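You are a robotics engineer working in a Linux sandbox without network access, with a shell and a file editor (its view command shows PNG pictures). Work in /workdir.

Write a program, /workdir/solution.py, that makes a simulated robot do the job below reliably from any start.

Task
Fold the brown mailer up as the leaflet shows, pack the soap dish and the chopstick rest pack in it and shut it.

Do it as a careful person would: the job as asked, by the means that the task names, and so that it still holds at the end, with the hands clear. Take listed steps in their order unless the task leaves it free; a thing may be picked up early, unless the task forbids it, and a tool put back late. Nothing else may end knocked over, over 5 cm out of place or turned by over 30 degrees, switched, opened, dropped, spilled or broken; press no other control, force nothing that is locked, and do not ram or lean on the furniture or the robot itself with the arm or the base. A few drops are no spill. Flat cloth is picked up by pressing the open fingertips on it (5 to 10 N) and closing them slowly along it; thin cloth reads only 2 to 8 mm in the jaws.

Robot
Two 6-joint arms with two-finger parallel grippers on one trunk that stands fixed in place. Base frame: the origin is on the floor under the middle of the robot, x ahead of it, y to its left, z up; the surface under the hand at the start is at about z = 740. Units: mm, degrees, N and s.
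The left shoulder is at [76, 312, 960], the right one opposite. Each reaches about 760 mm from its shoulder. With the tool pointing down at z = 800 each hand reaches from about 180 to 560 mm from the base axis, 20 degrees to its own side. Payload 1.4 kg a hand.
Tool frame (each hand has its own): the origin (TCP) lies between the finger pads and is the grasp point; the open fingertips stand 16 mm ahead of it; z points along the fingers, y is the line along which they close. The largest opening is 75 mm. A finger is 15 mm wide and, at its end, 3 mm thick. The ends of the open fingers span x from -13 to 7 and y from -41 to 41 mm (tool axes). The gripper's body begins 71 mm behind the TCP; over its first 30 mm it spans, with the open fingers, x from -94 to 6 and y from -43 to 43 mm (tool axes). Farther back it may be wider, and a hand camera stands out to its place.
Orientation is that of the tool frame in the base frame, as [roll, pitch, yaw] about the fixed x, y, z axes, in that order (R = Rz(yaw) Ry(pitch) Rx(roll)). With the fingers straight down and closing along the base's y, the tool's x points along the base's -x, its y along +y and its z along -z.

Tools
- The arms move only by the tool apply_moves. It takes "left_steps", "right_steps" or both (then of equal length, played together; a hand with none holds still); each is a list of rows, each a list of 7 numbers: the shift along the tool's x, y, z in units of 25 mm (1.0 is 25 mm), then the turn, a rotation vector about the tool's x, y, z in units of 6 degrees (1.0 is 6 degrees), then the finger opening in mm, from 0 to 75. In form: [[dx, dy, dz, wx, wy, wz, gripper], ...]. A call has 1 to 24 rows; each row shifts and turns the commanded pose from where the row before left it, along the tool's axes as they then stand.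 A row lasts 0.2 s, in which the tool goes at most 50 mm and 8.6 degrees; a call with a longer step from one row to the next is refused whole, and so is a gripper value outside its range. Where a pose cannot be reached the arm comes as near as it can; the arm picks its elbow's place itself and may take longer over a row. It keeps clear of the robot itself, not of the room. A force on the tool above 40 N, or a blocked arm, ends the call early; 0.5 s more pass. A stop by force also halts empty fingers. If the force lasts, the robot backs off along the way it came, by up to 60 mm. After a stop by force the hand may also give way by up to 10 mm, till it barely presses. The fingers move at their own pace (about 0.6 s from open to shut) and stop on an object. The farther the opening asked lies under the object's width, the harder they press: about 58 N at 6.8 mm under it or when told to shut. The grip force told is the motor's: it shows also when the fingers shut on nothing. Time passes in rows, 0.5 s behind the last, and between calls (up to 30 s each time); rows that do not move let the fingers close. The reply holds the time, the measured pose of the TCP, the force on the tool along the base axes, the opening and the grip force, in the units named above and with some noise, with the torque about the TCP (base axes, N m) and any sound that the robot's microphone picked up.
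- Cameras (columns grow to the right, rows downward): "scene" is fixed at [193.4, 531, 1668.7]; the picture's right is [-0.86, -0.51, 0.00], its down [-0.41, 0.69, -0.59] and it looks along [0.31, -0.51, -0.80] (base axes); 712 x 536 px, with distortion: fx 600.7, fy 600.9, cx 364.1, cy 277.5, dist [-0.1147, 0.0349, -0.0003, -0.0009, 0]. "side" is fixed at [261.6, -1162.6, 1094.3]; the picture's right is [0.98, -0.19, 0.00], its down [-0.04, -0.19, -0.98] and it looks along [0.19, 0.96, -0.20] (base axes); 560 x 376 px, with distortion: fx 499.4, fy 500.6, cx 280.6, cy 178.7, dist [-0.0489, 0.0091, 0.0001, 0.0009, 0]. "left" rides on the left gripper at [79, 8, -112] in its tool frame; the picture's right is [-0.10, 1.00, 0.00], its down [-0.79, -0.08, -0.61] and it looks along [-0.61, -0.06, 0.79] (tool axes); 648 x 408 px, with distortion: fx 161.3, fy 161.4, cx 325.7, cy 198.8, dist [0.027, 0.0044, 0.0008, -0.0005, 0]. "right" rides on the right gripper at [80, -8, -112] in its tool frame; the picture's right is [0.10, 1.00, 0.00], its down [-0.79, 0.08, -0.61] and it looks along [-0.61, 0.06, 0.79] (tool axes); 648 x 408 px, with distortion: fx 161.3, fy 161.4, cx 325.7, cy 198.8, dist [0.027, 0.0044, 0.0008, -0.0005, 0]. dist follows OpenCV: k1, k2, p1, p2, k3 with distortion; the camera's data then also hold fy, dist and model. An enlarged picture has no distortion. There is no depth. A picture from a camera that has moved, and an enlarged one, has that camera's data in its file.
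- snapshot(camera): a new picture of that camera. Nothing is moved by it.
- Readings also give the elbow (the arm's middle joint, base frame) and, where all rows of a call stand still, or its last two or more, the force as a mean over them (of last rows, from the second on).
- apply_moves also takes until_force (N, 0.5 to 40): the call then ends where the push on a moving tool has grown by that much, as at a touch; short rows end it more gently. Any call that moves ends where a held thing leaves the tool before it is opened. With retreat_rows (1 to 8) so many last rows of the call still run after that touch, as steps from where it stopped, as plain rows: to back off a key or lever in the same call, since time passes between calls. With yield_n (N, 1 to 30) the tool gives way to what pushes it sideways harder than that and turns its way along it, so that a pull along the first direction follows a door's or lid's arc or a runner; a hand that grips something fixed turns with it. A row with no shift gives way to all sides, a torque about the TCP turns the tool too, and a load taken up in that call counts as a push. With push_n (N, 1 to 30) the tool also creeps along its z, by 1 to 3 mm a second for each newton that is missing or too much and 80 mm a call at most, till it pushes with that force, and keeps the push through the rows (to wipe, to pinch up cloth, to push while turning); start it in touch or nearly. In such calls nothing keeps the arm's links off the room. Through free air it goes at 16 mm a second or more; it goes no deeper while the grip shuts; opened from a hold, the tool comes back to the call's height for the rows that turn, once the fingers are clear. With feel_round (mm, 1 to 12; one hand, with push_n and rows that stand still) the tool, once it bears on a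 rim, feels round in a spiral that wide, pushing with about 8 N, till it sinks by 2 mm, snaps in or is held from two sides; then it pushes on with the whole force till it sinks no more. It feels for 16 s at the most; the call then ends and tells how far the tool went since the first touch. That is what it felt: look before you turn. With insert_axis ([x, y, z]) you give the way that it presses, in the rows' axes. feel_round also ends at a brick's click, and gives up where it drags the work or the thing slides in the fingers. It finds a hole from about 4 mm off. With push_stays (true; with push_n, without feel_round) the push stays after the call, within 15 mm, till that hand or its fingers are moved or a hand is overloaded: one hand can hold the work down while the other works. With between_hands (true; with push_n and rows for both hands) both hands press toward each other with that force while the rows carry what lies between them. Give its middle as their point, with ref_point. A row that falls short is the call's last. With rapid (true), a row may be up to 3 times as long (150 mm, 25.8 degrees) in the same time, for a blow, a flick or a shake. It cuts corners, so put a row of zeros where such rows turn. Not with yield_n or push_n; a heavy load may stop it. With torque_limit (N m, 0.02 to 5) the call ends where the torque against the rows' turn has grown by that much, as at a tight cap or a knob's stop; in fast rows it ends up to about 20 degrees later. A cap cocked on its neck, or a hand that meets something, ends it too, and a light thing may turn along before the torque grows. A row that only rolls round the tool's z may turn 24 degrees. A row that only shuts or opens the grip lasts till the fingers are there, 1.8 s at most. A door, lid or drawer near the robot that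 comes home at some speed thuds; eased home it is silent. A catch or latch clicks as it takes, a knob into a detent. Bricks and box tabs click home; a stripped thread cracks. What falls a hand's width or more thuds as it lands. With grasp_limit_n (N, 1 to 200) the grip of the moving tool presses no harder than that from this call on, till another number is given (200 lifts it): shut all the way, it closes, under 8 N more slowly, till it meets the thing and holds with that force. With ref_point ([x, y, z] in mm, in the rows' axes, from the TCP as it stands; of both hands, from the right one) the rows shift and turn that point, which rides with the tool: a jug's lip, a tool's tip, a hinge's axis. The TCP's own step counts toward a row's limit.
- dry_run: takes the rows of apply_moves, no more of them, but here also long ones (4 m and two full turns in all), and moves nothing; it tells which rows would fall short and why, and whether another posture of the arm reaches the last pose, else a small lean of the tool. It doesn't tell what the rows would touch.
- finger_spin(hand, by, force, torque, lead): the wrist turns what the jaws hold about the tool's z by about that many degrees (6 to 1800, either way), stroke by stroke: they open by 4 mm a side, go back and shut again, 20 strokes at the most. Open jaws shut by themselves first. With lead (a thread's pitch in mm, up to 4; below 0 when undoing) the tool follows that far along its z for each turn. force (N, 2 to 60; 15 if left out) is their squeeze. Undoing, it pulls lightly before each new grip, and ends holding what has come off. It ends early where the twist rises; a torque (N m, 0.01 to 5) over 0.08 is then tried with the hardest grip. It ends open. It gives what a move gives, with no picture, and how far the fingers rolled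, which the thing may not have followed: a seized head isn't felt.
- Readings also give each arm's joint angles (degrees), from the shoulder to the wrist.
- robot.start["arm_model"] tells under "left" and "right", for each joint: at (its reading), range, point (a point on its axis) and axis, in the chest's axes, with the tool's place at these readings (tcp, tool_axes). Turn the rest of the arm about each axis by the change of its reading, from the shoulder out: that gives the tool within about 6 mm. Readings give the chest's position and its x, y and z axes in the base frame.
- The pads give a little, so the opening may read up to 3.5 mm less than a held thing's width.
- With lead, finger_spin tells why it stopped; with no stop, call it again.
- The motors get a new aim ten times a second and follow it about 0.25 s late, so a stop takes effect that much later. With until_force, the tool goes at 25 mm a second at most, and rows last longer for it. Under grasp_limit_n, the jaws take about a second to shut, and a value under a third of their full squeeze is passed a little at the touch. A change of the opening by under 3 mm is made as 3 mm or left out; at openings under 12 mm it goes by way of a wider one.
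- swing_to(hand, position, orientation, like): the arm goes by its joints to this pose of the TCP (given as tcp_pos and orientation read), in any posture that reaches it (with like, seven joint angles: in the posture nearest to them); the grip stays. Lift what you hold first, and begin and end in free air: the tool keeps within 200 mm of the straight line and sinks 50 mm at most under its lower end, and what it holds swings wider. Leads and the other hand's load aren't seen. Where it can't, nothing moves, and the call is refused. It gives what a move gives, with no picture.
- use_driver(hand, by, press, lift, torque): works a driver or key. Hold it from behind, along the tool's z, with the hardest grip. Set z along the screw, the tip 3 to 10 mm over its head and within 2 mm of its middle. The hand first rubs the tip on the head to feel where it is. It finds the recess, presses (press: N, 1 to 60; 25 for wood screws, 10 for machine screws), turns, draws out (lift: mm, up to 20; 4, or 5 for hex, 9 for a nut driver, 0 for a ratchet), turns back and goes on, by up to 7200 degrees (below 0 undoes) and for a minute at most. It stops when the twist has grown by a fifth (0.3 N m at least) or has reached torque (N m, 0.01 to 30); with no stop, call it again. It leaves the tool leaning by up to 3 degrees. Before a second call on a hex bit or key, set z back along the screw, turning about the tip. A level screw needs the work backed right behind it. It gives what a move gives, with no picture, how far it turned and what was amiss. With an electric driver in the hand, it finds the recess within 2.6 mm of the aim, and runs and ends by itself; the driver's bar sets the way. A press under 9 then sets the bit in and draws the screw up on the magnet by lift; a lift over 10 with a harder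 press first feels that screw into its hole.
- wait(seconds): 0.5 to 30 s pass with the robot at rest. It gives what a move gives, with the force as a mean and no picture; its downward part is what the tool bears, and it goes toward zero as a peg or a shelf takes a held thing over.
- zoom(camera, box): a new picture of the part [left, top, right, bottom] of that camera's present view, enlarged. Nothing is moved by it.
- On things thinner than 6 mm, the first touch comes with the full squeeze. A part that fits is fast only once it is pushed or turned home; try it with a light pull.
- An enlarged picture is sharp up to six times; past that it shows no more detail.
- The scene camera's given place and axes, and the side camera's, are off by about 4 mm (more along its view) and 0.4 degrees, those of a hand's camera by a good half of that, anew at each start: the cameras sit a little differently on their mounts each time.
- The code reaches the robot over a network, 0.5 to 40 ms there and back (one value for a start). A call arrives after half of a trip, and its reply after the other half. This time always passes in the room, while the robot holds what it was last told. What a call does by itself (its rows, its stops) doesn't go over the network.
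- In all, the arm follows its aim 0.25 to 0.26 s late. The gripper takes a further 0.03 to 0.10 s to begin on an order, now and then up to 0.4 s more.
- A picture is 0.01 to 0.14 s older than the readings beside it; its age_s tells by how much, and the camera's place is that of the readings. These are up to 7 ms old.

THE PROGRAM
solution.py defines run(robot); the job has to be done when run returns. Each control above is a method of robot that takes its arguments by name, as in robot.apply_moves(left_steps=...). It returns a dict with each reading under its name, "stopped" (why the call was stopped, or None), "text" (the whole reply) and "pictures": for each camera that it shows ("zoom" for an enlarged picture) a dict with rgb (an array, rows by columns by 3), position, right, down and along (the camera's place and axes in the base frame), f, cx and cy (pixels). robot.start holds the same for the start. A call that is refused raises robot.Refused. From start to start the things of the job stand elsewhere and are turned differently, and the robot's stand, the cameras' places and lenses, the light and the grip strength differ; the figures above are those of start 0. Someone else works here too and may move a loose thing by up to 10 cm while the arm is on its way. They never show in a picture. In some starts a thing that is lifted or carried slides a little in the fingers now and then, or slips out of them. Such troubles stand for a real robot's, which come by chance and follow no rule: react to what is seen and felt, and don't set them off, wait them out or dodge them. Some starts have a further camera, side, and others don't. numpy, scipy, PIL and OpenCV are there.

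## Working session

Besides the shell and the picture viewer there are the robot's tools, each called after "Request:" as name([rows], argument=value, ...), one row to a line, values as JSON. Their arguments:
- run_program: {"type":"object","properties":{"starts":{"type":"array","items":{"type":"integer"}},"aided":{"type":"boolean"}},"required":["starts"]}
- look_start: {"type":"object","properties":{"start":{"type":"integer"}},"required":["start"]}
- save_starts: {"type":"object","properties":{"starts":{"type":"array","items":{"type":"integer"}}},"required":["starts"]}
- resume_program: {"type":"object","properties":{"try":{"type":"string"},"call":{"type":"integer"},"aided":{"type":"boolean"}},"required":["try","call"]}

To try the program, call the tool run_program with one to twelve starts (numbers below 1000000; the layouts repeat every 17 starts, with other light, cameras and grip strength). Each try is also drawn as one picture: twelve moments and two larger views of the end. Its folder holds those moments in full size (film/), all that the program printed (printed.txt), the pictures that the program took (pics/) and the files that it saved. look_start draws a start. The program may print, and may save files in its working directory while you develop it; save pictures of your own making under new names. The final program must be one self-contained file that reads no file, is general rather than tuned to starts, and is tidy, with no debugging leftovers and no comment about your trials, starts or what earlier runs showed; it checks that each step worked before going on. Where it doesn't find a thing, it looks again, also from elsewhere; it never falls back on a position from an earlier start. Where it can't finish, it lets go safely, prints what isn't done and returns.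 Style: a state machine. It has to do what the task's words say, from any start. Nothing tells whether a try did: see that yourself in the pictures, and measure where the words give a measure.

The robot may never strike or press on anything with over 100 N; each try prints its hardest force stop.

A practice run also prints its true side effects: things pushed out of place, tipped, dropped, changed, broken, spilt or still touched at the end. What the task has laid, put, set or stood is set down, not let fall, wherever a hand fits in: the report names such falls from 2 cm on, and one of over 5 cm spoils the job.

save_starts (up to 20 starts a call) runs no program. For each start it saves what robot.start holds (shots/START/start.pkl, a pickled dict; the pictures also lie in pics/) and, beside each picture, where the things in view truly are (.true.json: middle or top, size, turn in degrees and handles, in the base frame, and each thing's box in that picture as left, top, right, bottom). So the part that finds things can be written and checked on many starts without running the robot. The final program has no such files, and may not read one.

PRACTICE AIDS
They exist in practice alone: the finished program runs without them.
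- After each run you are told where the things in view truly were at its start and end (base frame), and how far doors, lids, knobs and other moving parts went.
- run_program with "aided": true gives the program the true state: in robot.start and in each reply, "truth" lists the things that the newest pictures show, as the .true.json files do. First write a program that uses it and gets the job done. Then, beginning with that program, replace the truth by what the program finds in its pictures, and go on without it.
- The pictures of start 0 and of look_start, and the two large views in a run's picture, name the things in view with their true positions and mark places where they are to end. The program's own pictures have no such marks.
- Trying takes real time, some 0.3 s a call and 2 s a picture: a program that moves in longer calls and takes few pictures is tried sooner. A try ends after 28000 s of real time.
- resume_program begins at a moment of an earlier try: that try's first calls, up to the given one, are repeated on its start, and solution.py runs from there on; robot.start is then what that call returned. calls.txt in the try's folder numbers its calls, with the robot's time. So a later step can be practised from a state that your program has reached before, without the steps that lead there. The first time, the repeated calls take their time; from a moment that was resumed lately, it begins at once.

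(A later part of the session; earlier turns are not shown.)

View /workdir/pics/m0.png

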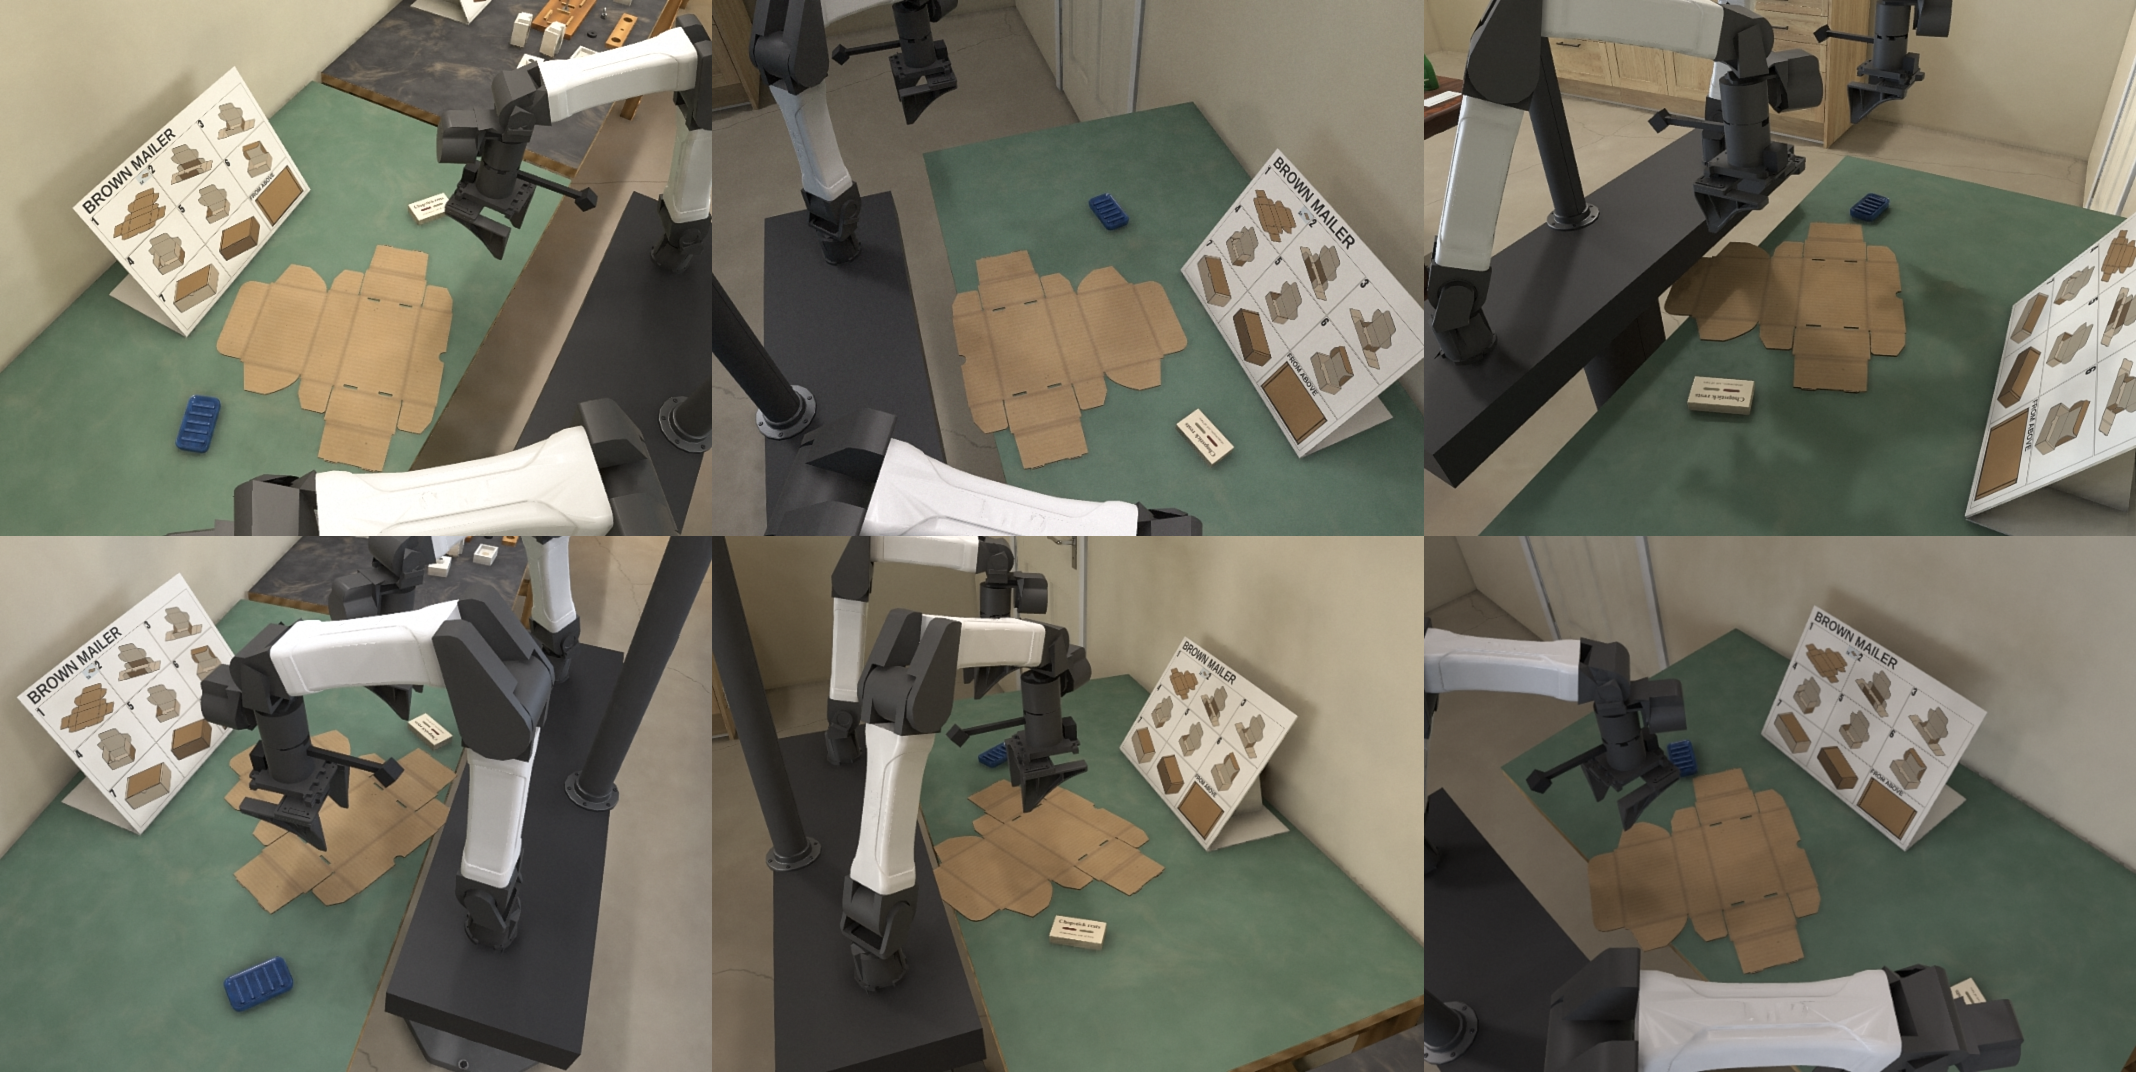

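View /workdir/pics/m1.png

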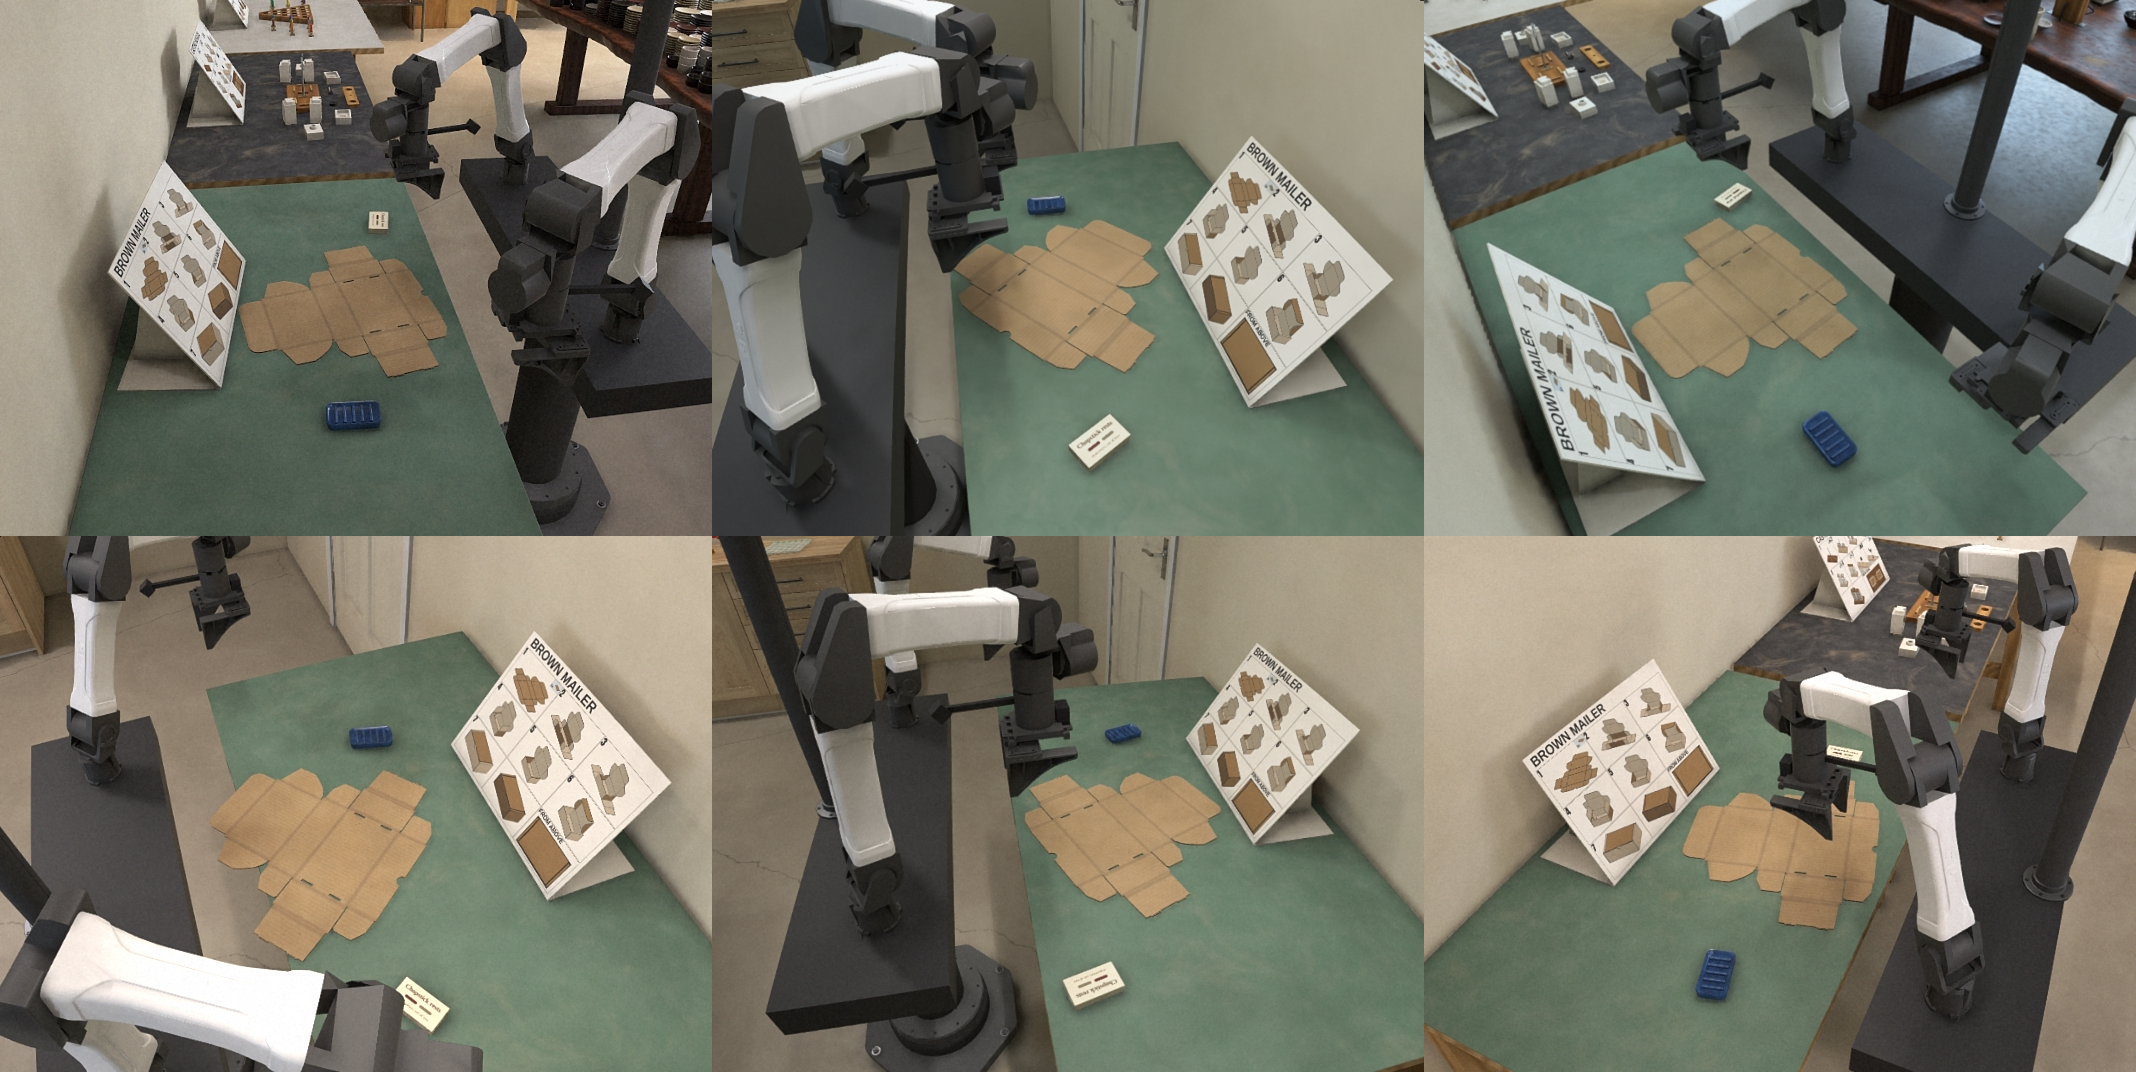

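View /workdir/pics/m2.png

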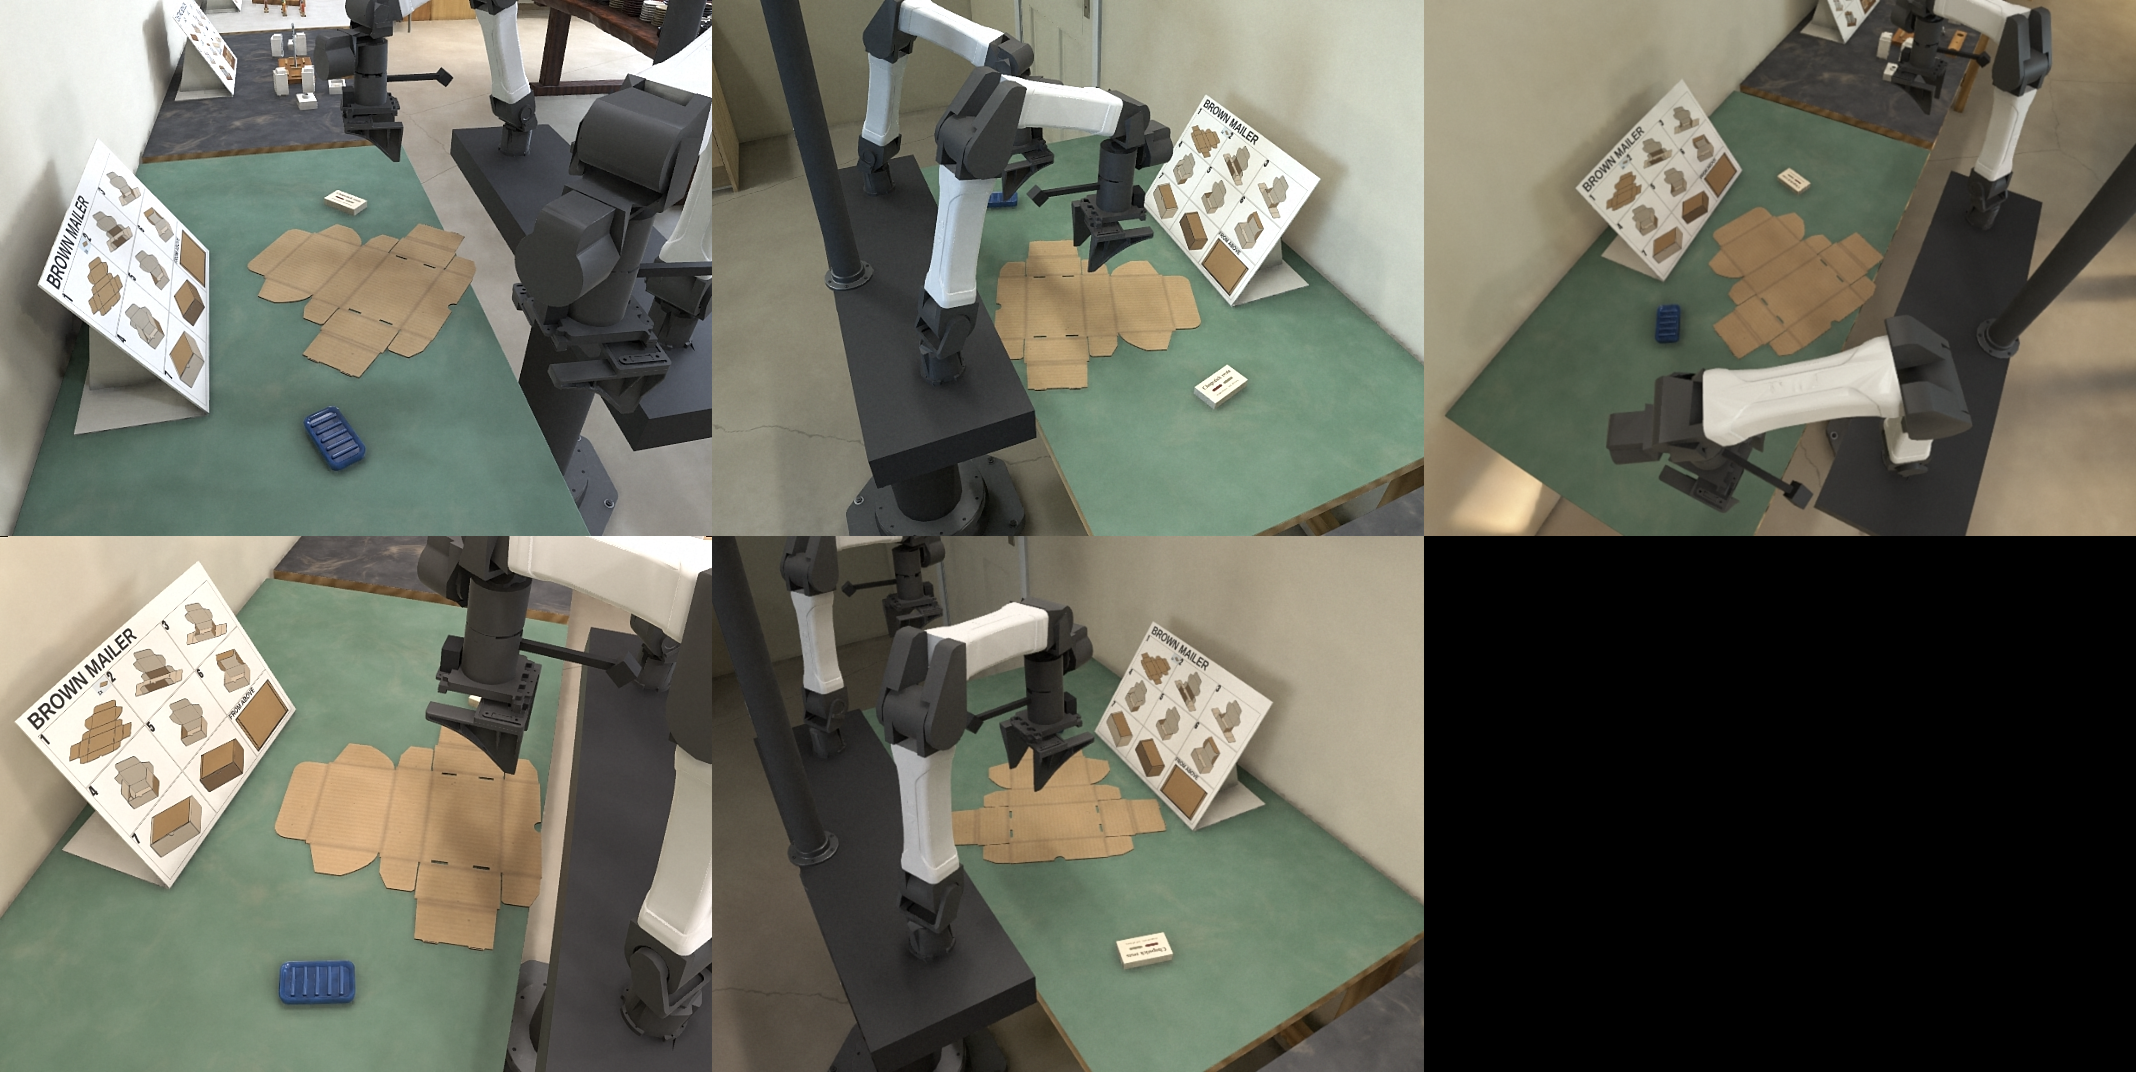

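```bash
cd /workdir && cat > solution.py <<'E'
import json
def run(robot):
    print(json.dumps(robot.start.get('truth')))
    for box in [[60,60,330,340],[90,140,220,250],[150,85,280,195],[130,190,260,320],[200,130,320,270],[210,230,470,480],[320,235,460,340],[300,370,450,480],[210,250,350,400],[420,90,620,270]]:
        r=robot.zoom(camera='scene',box=box)
        print(r['text'], {k:(v if k!='rgb' else v.shape) for k,v in r['pictures']['zoom'].items()})
    r=robot.zoom(camera='side',box=[130,20,290,170])
    r=robot.zoom(camera='side',box=[180,170,380,280])
    print([m for m in dir(robot) if not m.startswith('_')])
E
```

```text
(no output)
```

Request:
run_program(starts=[0], aided=true)

```text
start 0: the program ran to its end; ended at 0 s after 12 calls; force stops 0; side effects: none; picture: runs/002_start0/film.png
truly, at the start (base frame, mm): brown mailer middle [444.0, 57.0, 741.0], turned -72.0 degrees; soap dish middle [617.0, 342.0, 749.0], turned -66.0 degrees; brown mailer inside top [448.0, 58.0, 743.0], turned -72.0 degrees; chopstick rest pack middle [515.0, -277.0, 748.0], turned -124.0 degrees; brown mailer right front ear middle [400.0, -85.0, 741.0], turned to -0.0 degrees (shut 90.0, open 0.0); brown mailer front wall middle [362.0, 29.0, 741.0], turned to 0.0 degrees (shut 90.0, open 0.0); brown mailer right outer wall middle [485.0, -65.0, 741.0], turned to -0.0 degrees (shut 90.0, open 0.0); brown mailer right wall top middle [495.0, -97.0, 741.0], turned to 0.0 degrees (shut 90.0, open 0.0); brown mailer right inner wall middle [506.0, -128.0, 741.0], turned to 0.0 degrees (shut 90.0, open 0.0); brown mailer left front ear middle [325.0, 144.0, 741.0], turned to -0.0 degrees (shut 90.0, open 0.0); brown mailer right back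 ear middle [564.0, -30.0, 741.0], turned to 0.0 degrees (shut 90.0, open 0.0); brown mailer back wall middle [528.0, 84.0, 741.0], turned to -0.0 degrees (shut 90.0, open 0.0); brown mailer left outer wall middle [404.0, 179.0, 741.0], turned to -0.0 degrees (shut 90.0, open 0.0); brown mailer left inner wall middle [383.0, 241.0, 741.0], turned to 0.0 degrees (shut 90.0, open 0.0); brown mailer left wall top middle [393.0, 210.0, 741.0], turned to 0.0 degrees (shut 90.0, open 0.0); brown mailer right lid wing middle [644.0, 8.0, 741.0], turned to 0.0 degrees (shut 90.0, open 0.0)
truly, at the end (base frame, mm): brown mailer middle [444.0, 57.0, 741.0], turned -72.0 degrees; soap dish middle [617.0, 342.0, 749.0], turned -66.0 degrees; brown mailer inside top [448.0, 58.0, 743.0], turned -72.0 degrees; chopstick rest pack middle [515.0, -277.0, 748.0], turned -124.0 degrees; brown mailer right front ear middle [400.0, -85.0, 741.0], turned to -0.0 degrees (shut 90.0, open 0.0); brown mailer front wall middle [362.0, 29.0, 741.0], turned to 0.0 degrees (shut 90.0, open 0.0); brown mailer right outer wall middle [485.0, -65.0, 741.0], turned to -0.0 degrees (shut 90.0, open 0.0); brown mailer right wall top middle [495.0, -97.0, 741.0], turned to 0.0 degrees (shut 90.0, open 0.0); brown mailer right inner wall middle [506.0, -128.0, 741.0], turned to 0.0 degrees (shut 90.0, open 0.0); brown mailer left front ear middle [325.0, 144.0, 741.0], turned to -0.0 degrees (shut 90.0, open 0.0); brown mailer right back ear middle [564.0, -30.0, 741.0], turned to 0.0 degrees (shut 90.0, open 0.0); brown mailer back wall middle [528.0, 84.0, 741.0], turned to -0.0 degrees (shut 90.0, open 0.0); brown mailer left outer wall middle [404.0, 179.0, 741.0], turned to -0.0 degrees (shut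 90.0, open 0.0); brown mailer left inner wall middle [383.0, 241.0, 741.0], turned to 0.0 degrees (shut 90.0, open 0.0); brown mailer left wall top middle [393.0, 210.0, 741.0], turned to 0.0 degrees (shut 90.0, open 0.0); brown mailer right lid wing middle [644.0, 8.0, 741.0], turned to 0.0 degrees (shut 90.0, open 0.0)
truly, parts that move: brown mailer right front ear turns from 90 (shut) to 0 (open) degrees: -0 at the start, -0 to -0 on the way, -0 at the end; brown mailer front wall turns from 90 (shut) to 0 (open) degrees: 0 at the start, 0 to 0 on the way, 0 at the end; brown mailer right outer wall turns from 90 (shut) to 0 (open) degrees: -0 at the start, -0 to -0 on the way, -0 at the end; brown mailer right wall top turns from 90 (shut) to 0 (open) degrees: 0 at the start, 0 to 0 on the way, 0 at the end; brown mailer right inner wall turns from 90 (shut) to 0 (open) degrees: 0 at the start, 0 to 0 on the way, 0 at the end; brown mailer left front ear turns from 90 (shut) to 0 (open) degrees: -0 at the start, -0 to -0 on the way, -0 at the end; brown mailer right back ear turns from 90 (shut) to 0 (open) degrees: 0 at the start, 0 to 0 on the way, 0 at the end; brown mailer back wall turns from 90 (shut) to 0 (open) degrees: -0 at the start, -0 to -0 on the way, -0 at the end
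 'cy': 669.8, 'age_s': 0.077, 'rgb': (539, 712, 3)}
4.71 times; it has an f, cx and cy of its own {'position': array([ 193.4,  531. , 1668.7]), 'right': array([-0.8573, -0.5148,  0.    ]), 'down': array([-0.414 ,  0.6894, -0.5944]), 'along': array([ 0.306 , -0.5095, -0.8042]), 'f': 2828.4, 'cx': 1071.1, 'cy': 928.6, 'age_s': 0.074, 'rgb': (539, 712, 3)}
4.07 times; it has an f, cx and cy of its own {'position': array([ 193.4,  531. , 1668.7]), 'right': array([-0.8573, -0.5148,  0.    ]), 'down': array([-0.414 ,  0.6894, -0.5944]), 'along': array([ 0.306 , -0.5095, -0.8042]), 'f': 2445.5, 'cx': 1053.8, 'cy': 362.8, 'age_s': 0.094, 'rgb': (539, 712, 3)}
3.79 times; it has an f, cx and cy of its own {'position': array([ 193.4,  531. , 1668.7]), 'right': array([-0.8573, -0.5148,  0.    ]), 'down': array([-0.414 ,  0.6894, -0.5944]), 'along': array([ 0.306 , -0.5095, -0.8042]), 'f': 2276.3, 'cx': 754.8, 'cy': 567.0, 'age_s': 0.081, 'rgb': (539, 712, 3)}
2.12 times; it has an f, cx and cy of its own {'position': array([ 193.4,  531. , 1668.7]), 'right': array([-0.8573, -0.5148,  0.    ]), 'down': array([-0.414 ,  0.6894, -0.5944]), 'along': array([ 0.306 , -0.5095, -0.8042]), 'f': 1272.1, 'cx': 408.1, 'cy': 101.2, 'age_s': 0.101, 'rgb': (539, 712, 3)}
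5.07 times; it has an f, cx and cy of its own {'position': array([ 193.4,  531. , 1668.7]), 'right': array([-0.8573, -0.5148,  0.    ]), 'down': array([-0.414 ,  0.6894, -0.5944]), 'along': array([ 0.306 , -0.5095, -0.8042]), 'f': 3043.7, 'cx': 223.8, 'cy': 218.4, 'age_s': 0.098, 'rgb': (539, 712, 3)}
4.67 times; it has an f, cx and cy of its own {'position': array([ 193.4,  531. , 1668.7]), 'right': array([-0.8573, -0.5148,  0.    ]), 'down': array([-0.414 ,  0.6894, -0.5944]), 'along': array([ 0.306 , -0.5095, -0.8042]), 'f': 2806.9, 'cx': 303.5, 'cy': -427.9, 'age_s': 0.094, 'rgb': (539, 712, 3)}
3.55 times; it has an f, cx and cy of its own {'position': array([ 193.4,  531. , 1668.7]), 'right': array([-0.8573, -0.5148,  0.    ]), 'down': array([-0.414 ,  0.6894, -0.5944]), 'along': array([ 0.306 , -0.5095, -0.8042]), 'f': 2135.2, 'cx': 658.1, 'cy': 98.2, 'age_s': 0.081, 'rgb': (539, 712, 3)}
2.90 times; it has an f, cx and cy of its own {'position': array([ 193.4,  531. , 1668.7]), 'right': array([-0.8573, -0.5148,  0.    ]), 'down': array([-0.414 ,  0.6894, -0.5944]), 'along': array([ 0.306 , -0.5095, -0.8042]), 'f': 1740.1, 'cx': -108.1, 'cy': 560.4, 'age_s': 0.101, 'rgb': (539, 712, 3)}
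['Refused', 'start']
```

```bash
cd /workdir && ls -R runs | head -60; cat runs/002_start0/calls.txt; python3 -c "
from PIL import Image
import glob
fs=sorted(glob.glob('runs/002_start0/pics/*zoom*.png'));print(fs)
ims=[Image.open(f) for f in fs]
for k in range(2):
    W=Image.new('RGB',(712*3,539*2))
    for j,im in enumerate(ims[k*6:k*6+6]): W.paste(im,((j%3)*712,(j//3)*539))
    W.save(f'/workdir/pics/m{k}.png')
"
```

```text
runs:
002_start0

runs/002_start0:
calls.txt
film
film.png
pics
printed.txt
solution.py

runs/002_start0/film:
00_0s.png
01_0s.png
02_0s.png
03_0s.png
04_0s.png
05_0s.png
06_0s.png
07_0s.png
08_0s.png
09_0s.png
10_0s.png
11_0s.png

runs/002_start0/pics:
000_left.json
000_left.png
000_right.json
000_right.png
000_scene.json
000_scene.png
000_side.json
000_side.png
001_zoom.json
001_zoom.png
002_zoom.json
002_zoom.png
003_zoom.json
003_zoom.png
004_zoom.json
004_zoom.png
005_zoom.json
005_zoom.png
006_zoom.json
006_zoom.png
007_zoom.json
007_zoom.png
008_zoom.json
008_zoom.png
009_zoom.json
009_zoom.png
010_zoom.json
010_zoom.png
011_zoom.json
011_zoom.png
012_zoom.json
012_zoom.png
1 0.1 s zoom
2 0.1 s zoom
3 0.1 s zoom
4 0.1 s zoom
5 0.1 s zoom
6 0.2 s zoom
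7 0.2 s zoom
8 0.2 s zoom
9 0.2 s zoom
10 0.3 s zoom
11 0.3 s zoom
12 0.3 s zoom
['runs/002_start0/pics/001_zoom.png', 'runs/002_start0/pics/002_zoom.png', 'runs/002_start0/pics/003_zoom.png', 'runs/002_start0/pics/004_zoom.png', 'runs/002_start0/pics/005_zoom.png', 'runs/002_start0/pics/006_zoom.png', 'runs/002_start0/pics/007_zoom.png', 'runs/002_start0/pics/008_zoom.png', 'runs/002_start0/pics/009_zoom.png', 'runs/002_start0/pics/010_zoom.png', 'runs/002_start0/pics/011_zoom.png', 'runs/002_start0/pics/012_zoom.png']
```

View /workdir/pics/m0.png

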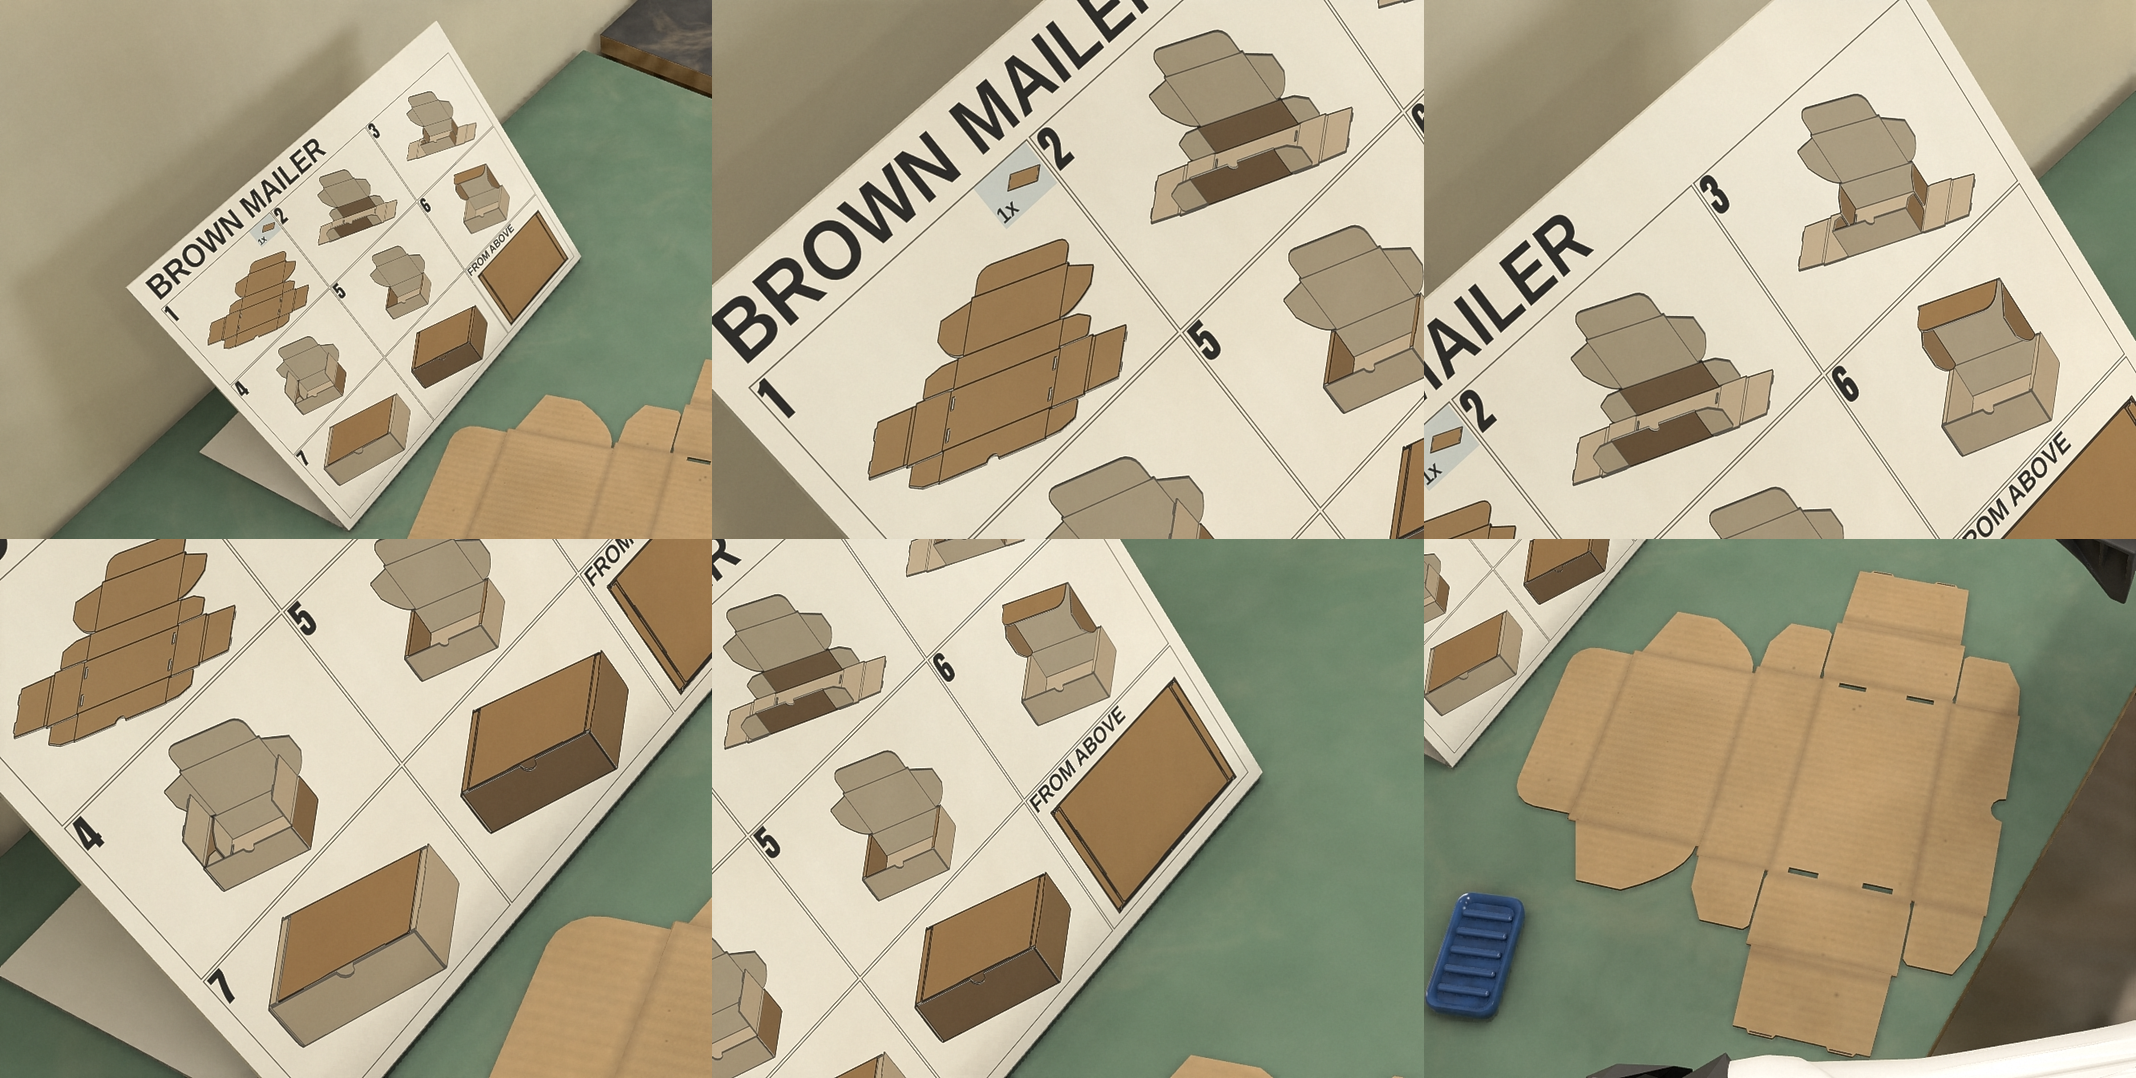

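View /workdir/pics/m1.png

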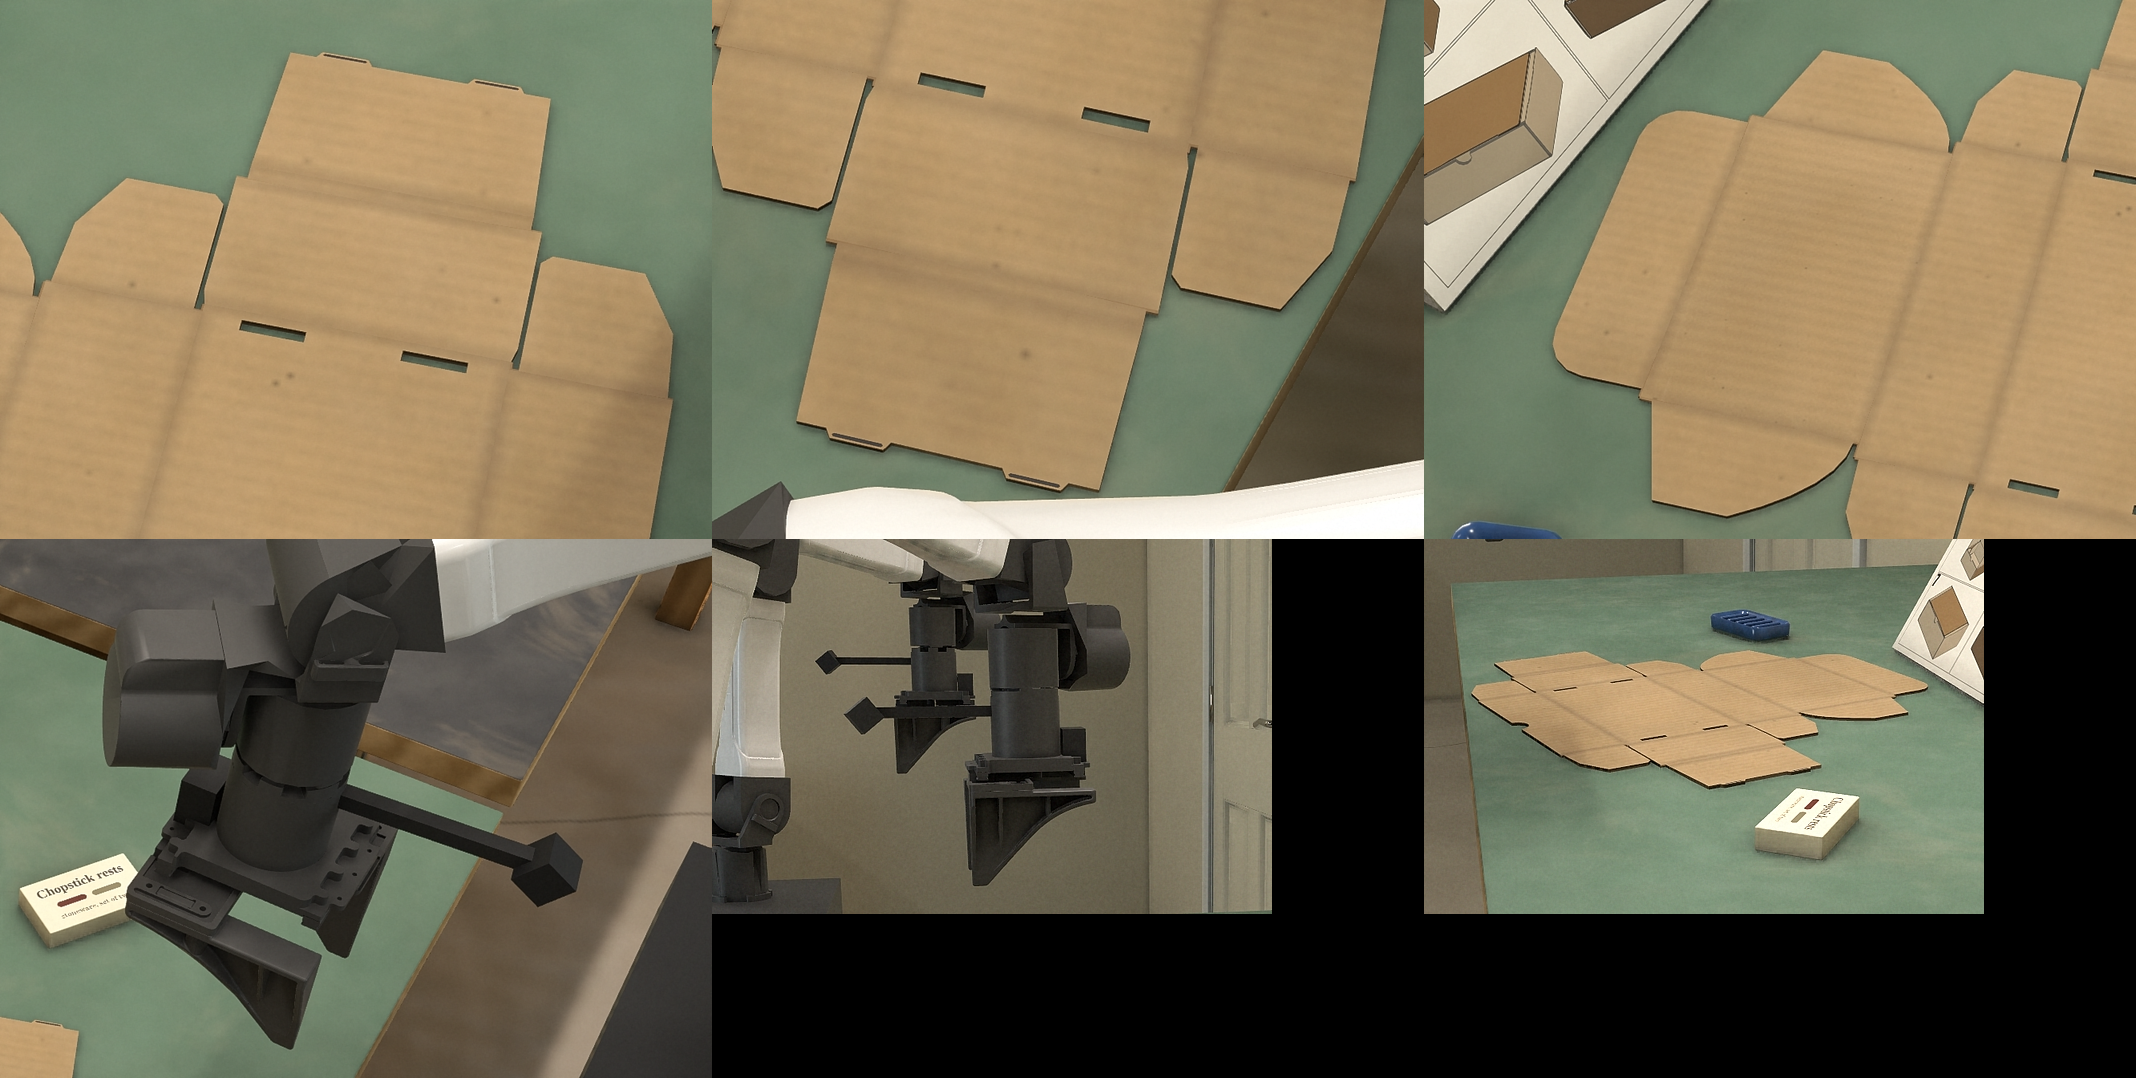

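```bash
cd /workdir && cat > t2.py <<'E'
import json,glob,pickle,numpy as np
from collections import defaultdict
A=defaultdict(lambda: defaultdict(list))
for s in range(17):
    T={}
    for f in glob.glob(f'shots/{s}/pics/*.true.json'):
        for t in json.load(open(f))['things']: T[t['name']]=t
    m=T['brown mailer'];c=np.array(m['centre']);a=np.radians(m['yaw'])
    R=np.array([[np.cos(a),-np.sin(a),0],[np.sin(a),np.cos(a),0],[0,0,1]])
    for n,t in T.items():
        if 'moves' in t:
            A[n]['c'].append((np.array(t['centre'])-c)@R)
            A[n]['p'].append((np.array(t['pivot'])-c)@R)
            A[n]['a'].append((np.array(t['axis']))@R)
            A[n]['so'].append(t['shut_open'])
            if 'handles' in t: A[n]['h'].append((np.array(t['handles'][0])-c)@R)
for n in sorted(A):
    print(n,len(A[n]['c']),{k:np.round(np.mean(v,0),1).tolist() for k,v in A[n].items()})
E
python3 t2.py
```

```text
brown mailer back wall 14 {'c': [-0.2, 87.6, 0.0], 'p': [-0.1, 57.5, 0.0], 'a': [1.0, 0.0, 0.0], 'so': [90.0, 0.0]}
brown mailer front wall 11 {'c': [0.0, -87.1, 0.0], 'p': [0.2, -57.4, 0.0], 'a': [-1.0, -0.0, 0.0], 'so': [90.0, 0.0]}
brown mailer left back ear 11 {'c': [-120.6, 86.0, 0.0], 'p': [-95.1, 88.1, 0.0], 'a': [-0.0, 1.0, 0.0], 'so': [90.0, 0.0], 'h': [-140.5, 81.9, 0.0]}
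brown mailer left front ear 12 {'c': [-120.1, -86.1, 0.0], 'p': [-94.9, -88.2, 0.0], 'a': [-0.0, 1.0, 0.0], 'so': [90.0, 0.0], 'h': [-140.4, -82.3, 0.0]}
brown mailer left inner wall 12 {'c': [-194.5, -0.2, 0.0], 'p': [-165.0, -0.0, 0.0], 'a': [-0.0, 1.0, 0.0], 'so': [90.0, 0.0], 'h': [-216.4, -0.0, 0.0]}
brown mailer left lid wing 7 {'c': [-109.2, 174.3, 0.0], 'p': [-87.2, 171.6, 0.0], 'a': [-0.0, 1.0, 0.0], 'so': [90.0, 0.0], 'h': [-130.3, 186.1, 0.0]}
brown mailer left outer wall 15 {'c': [-128.5, -0.1, 0.0], 'p': [-98.4, -0.2, 0.0], 'a': [-0.0, 1.0, 0.0], 'so': [90.0, 0.0]}
brown mailer left wall top 14 {'c': [-161.9, -0.2, 0.0], 'p': [-158.2, -0.2, 0.0], 'a': [-0.0, 1.0, 0.0], 'so': [90.0, 0.0]}
brown mailer lid 8 {'c': [-0.3, 173.4, 0.0], 'p': [-0.2, 117.6, 0.0], 'a': [1.0, 0.0, 0.0], 'so': [90.0, 0.0]}
brown mailer right back ear 12 {'c': [120.3, 86.3, 0.0], 'p': [94.7, 88.4, 0.0], 'a': [0.0, -1.0, 0.0], 'so': [90.0, 0.0], 'h': [140.1, 82.6, 0.0]}
brown mailer right front ear 13 {'c': [120.5, -86.1, 0.0], 'p': [95.0, -88.3, 0.0], 'a': [0.0, -1.0, 0.0], 'so': [90.0, 0.0], 'h': [140.4, -82.2, 0.0]}
brown mailer right inner wall 14 {'c': [194.5, 0.3, 0.0], 'p': [165.1, 0.1, 0.0], 'a': [0.0, -1.0, 0.0], 'so': [90.0, 0.0], 'h': [216.4, 0.2, 0.0]}
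brown mailer right lid wing 9 {'c': [108.8, 174.4, 0.0], 'p': [86.6, 171.9, 0.0], 'a': [0.0, -1.0, 0.0], 'so': [90.0, 0.0], 'h': [129.6, 186.3, 0.0]}
brown mailer right outer wall 16 {'c': [128.3, 0.2, 0.0], 'p': [98.3, 0.1, 0.0], 'a': [0.0, -1.0, 0.0], 'so': [90.0, 0.0]}
brown mailer right wall top 15 {'c': [161.8, 0.3, 0.0], 'p': [158.3, 0.1, 0.0], 'a': [0.0, -1.0, 0.0], 'so': [90.0, 0.0]}
brown mailer tuck flap 5 {'c': [-1.2, 255.6, 0.0], 'p': [-0.9, 229.1, 0.0], 'a': [1.0, 0.0, 0.0], 'so': [90.0, 0.0], 'h': [-1.0, 274.2, 0.0]}
```

```bash
cd /workdir && python3 -c "
import cv2,scipy,numpy;print(cv2.__version__,scipy.__version__,numpy.__version__)
import pkgutil;print([m.name for m in pkgutil.iter_modules() if 'site-packages' in str(m.module_finder)])"; which gcc g++ cc
cat > rect.py <<'E'
import json,numpy as np,cv2
def load(p):
    c=json.load(open(p+'.json'));c['rgb']=cv2.imread(p+'.png');return c
def proj(c,P):
    R=np.array([c['right'],c['down'],c['along']]);Q=(P-np.array(c['position']))@R.T
    return np.stack([c['f']*Q[...,0]/Q[...,2]+c['cx'],c['f']*Q[...,1]/Q[...,2]+c['cy']],-1)
def rect(c,pose,u0,u1,v0,v1,s):
    U,V=np.meshgrid(np.arange(u0,u1,1/s),np.arange(v1,v0,-1/s))
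    a=np.radians(pose[2])
    P=np.stack([pose[0]+U*np.cos(a)-V*np.sin(a),pose[1]+U*np.sin(a)+V*np.cos(a),U*0+743],-1)
    m=proj(c,P).astype(np.float32)
    im=cv2.remap(c['rgb'],m[...,0],m[...,1],cv2.INTER_CUBIC)
    ov=im.copy()
    for u in range(int(np.ceil(u0/10)*10),u1,10):
        cv2.line(ov,(int((u-u0)*s),0),(int((u-u0)*s),9999),(255,0,0) if u%50==0 else (255,255,255),1)
    for v in range(int(np.ceil(v0/10)*10),v1,10):
        cv2.line(ov,(0,int((v1-v)*s)),(9999,int((v1-v)*s)),(255,0,0) if v%50==0 else (255,255,255),1)
    im=cv2.addWeighted(im,.7,ov,.3,0)
    for u in range(int(np.ceil(u0/50)*50),u1,50): cv2.putText(im,str(u),(int((u-u0)*s),12),0,.45,(0,0,255))
    for v in range(int(np.ceil(v0/50)*50),v1,50): cv2.putText(im,str(v),(0,int((v1-v)*s)),0,.45,(0,0,255))
    return im
if __name__=='__main__':
    c=load('runs/002_start0/pics/006_zoom')
    cv2.imwrite('pics/r.png',rect(c,(444,57,-72),-250,250,-140,300,3))
E
python3 rect.py
```

```text
4.12.0 1.16.1 2.3.5
['OpenGL', 'PIL', 'absl', 'etils', 'fsspec', 'glfw', 'importlib_resources', 'mujoco', 'numpy', 'scipy', 'typing_extensions', 'zipp']which: no gcc in (/usr/local/sbin:/usr/local/bin:/usr/sbin:/usr/bin:/sbin:/bin)
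which: no g++ in (/usr/local/sbin:/usr/local/bin:/usr/sbin:/usr/bin:/sbin:/bin)
which: no cc in (/usr/local/sbin:/usr/local/bin:/usr/sbin:/usr/bin:/sbin:/bin)
```

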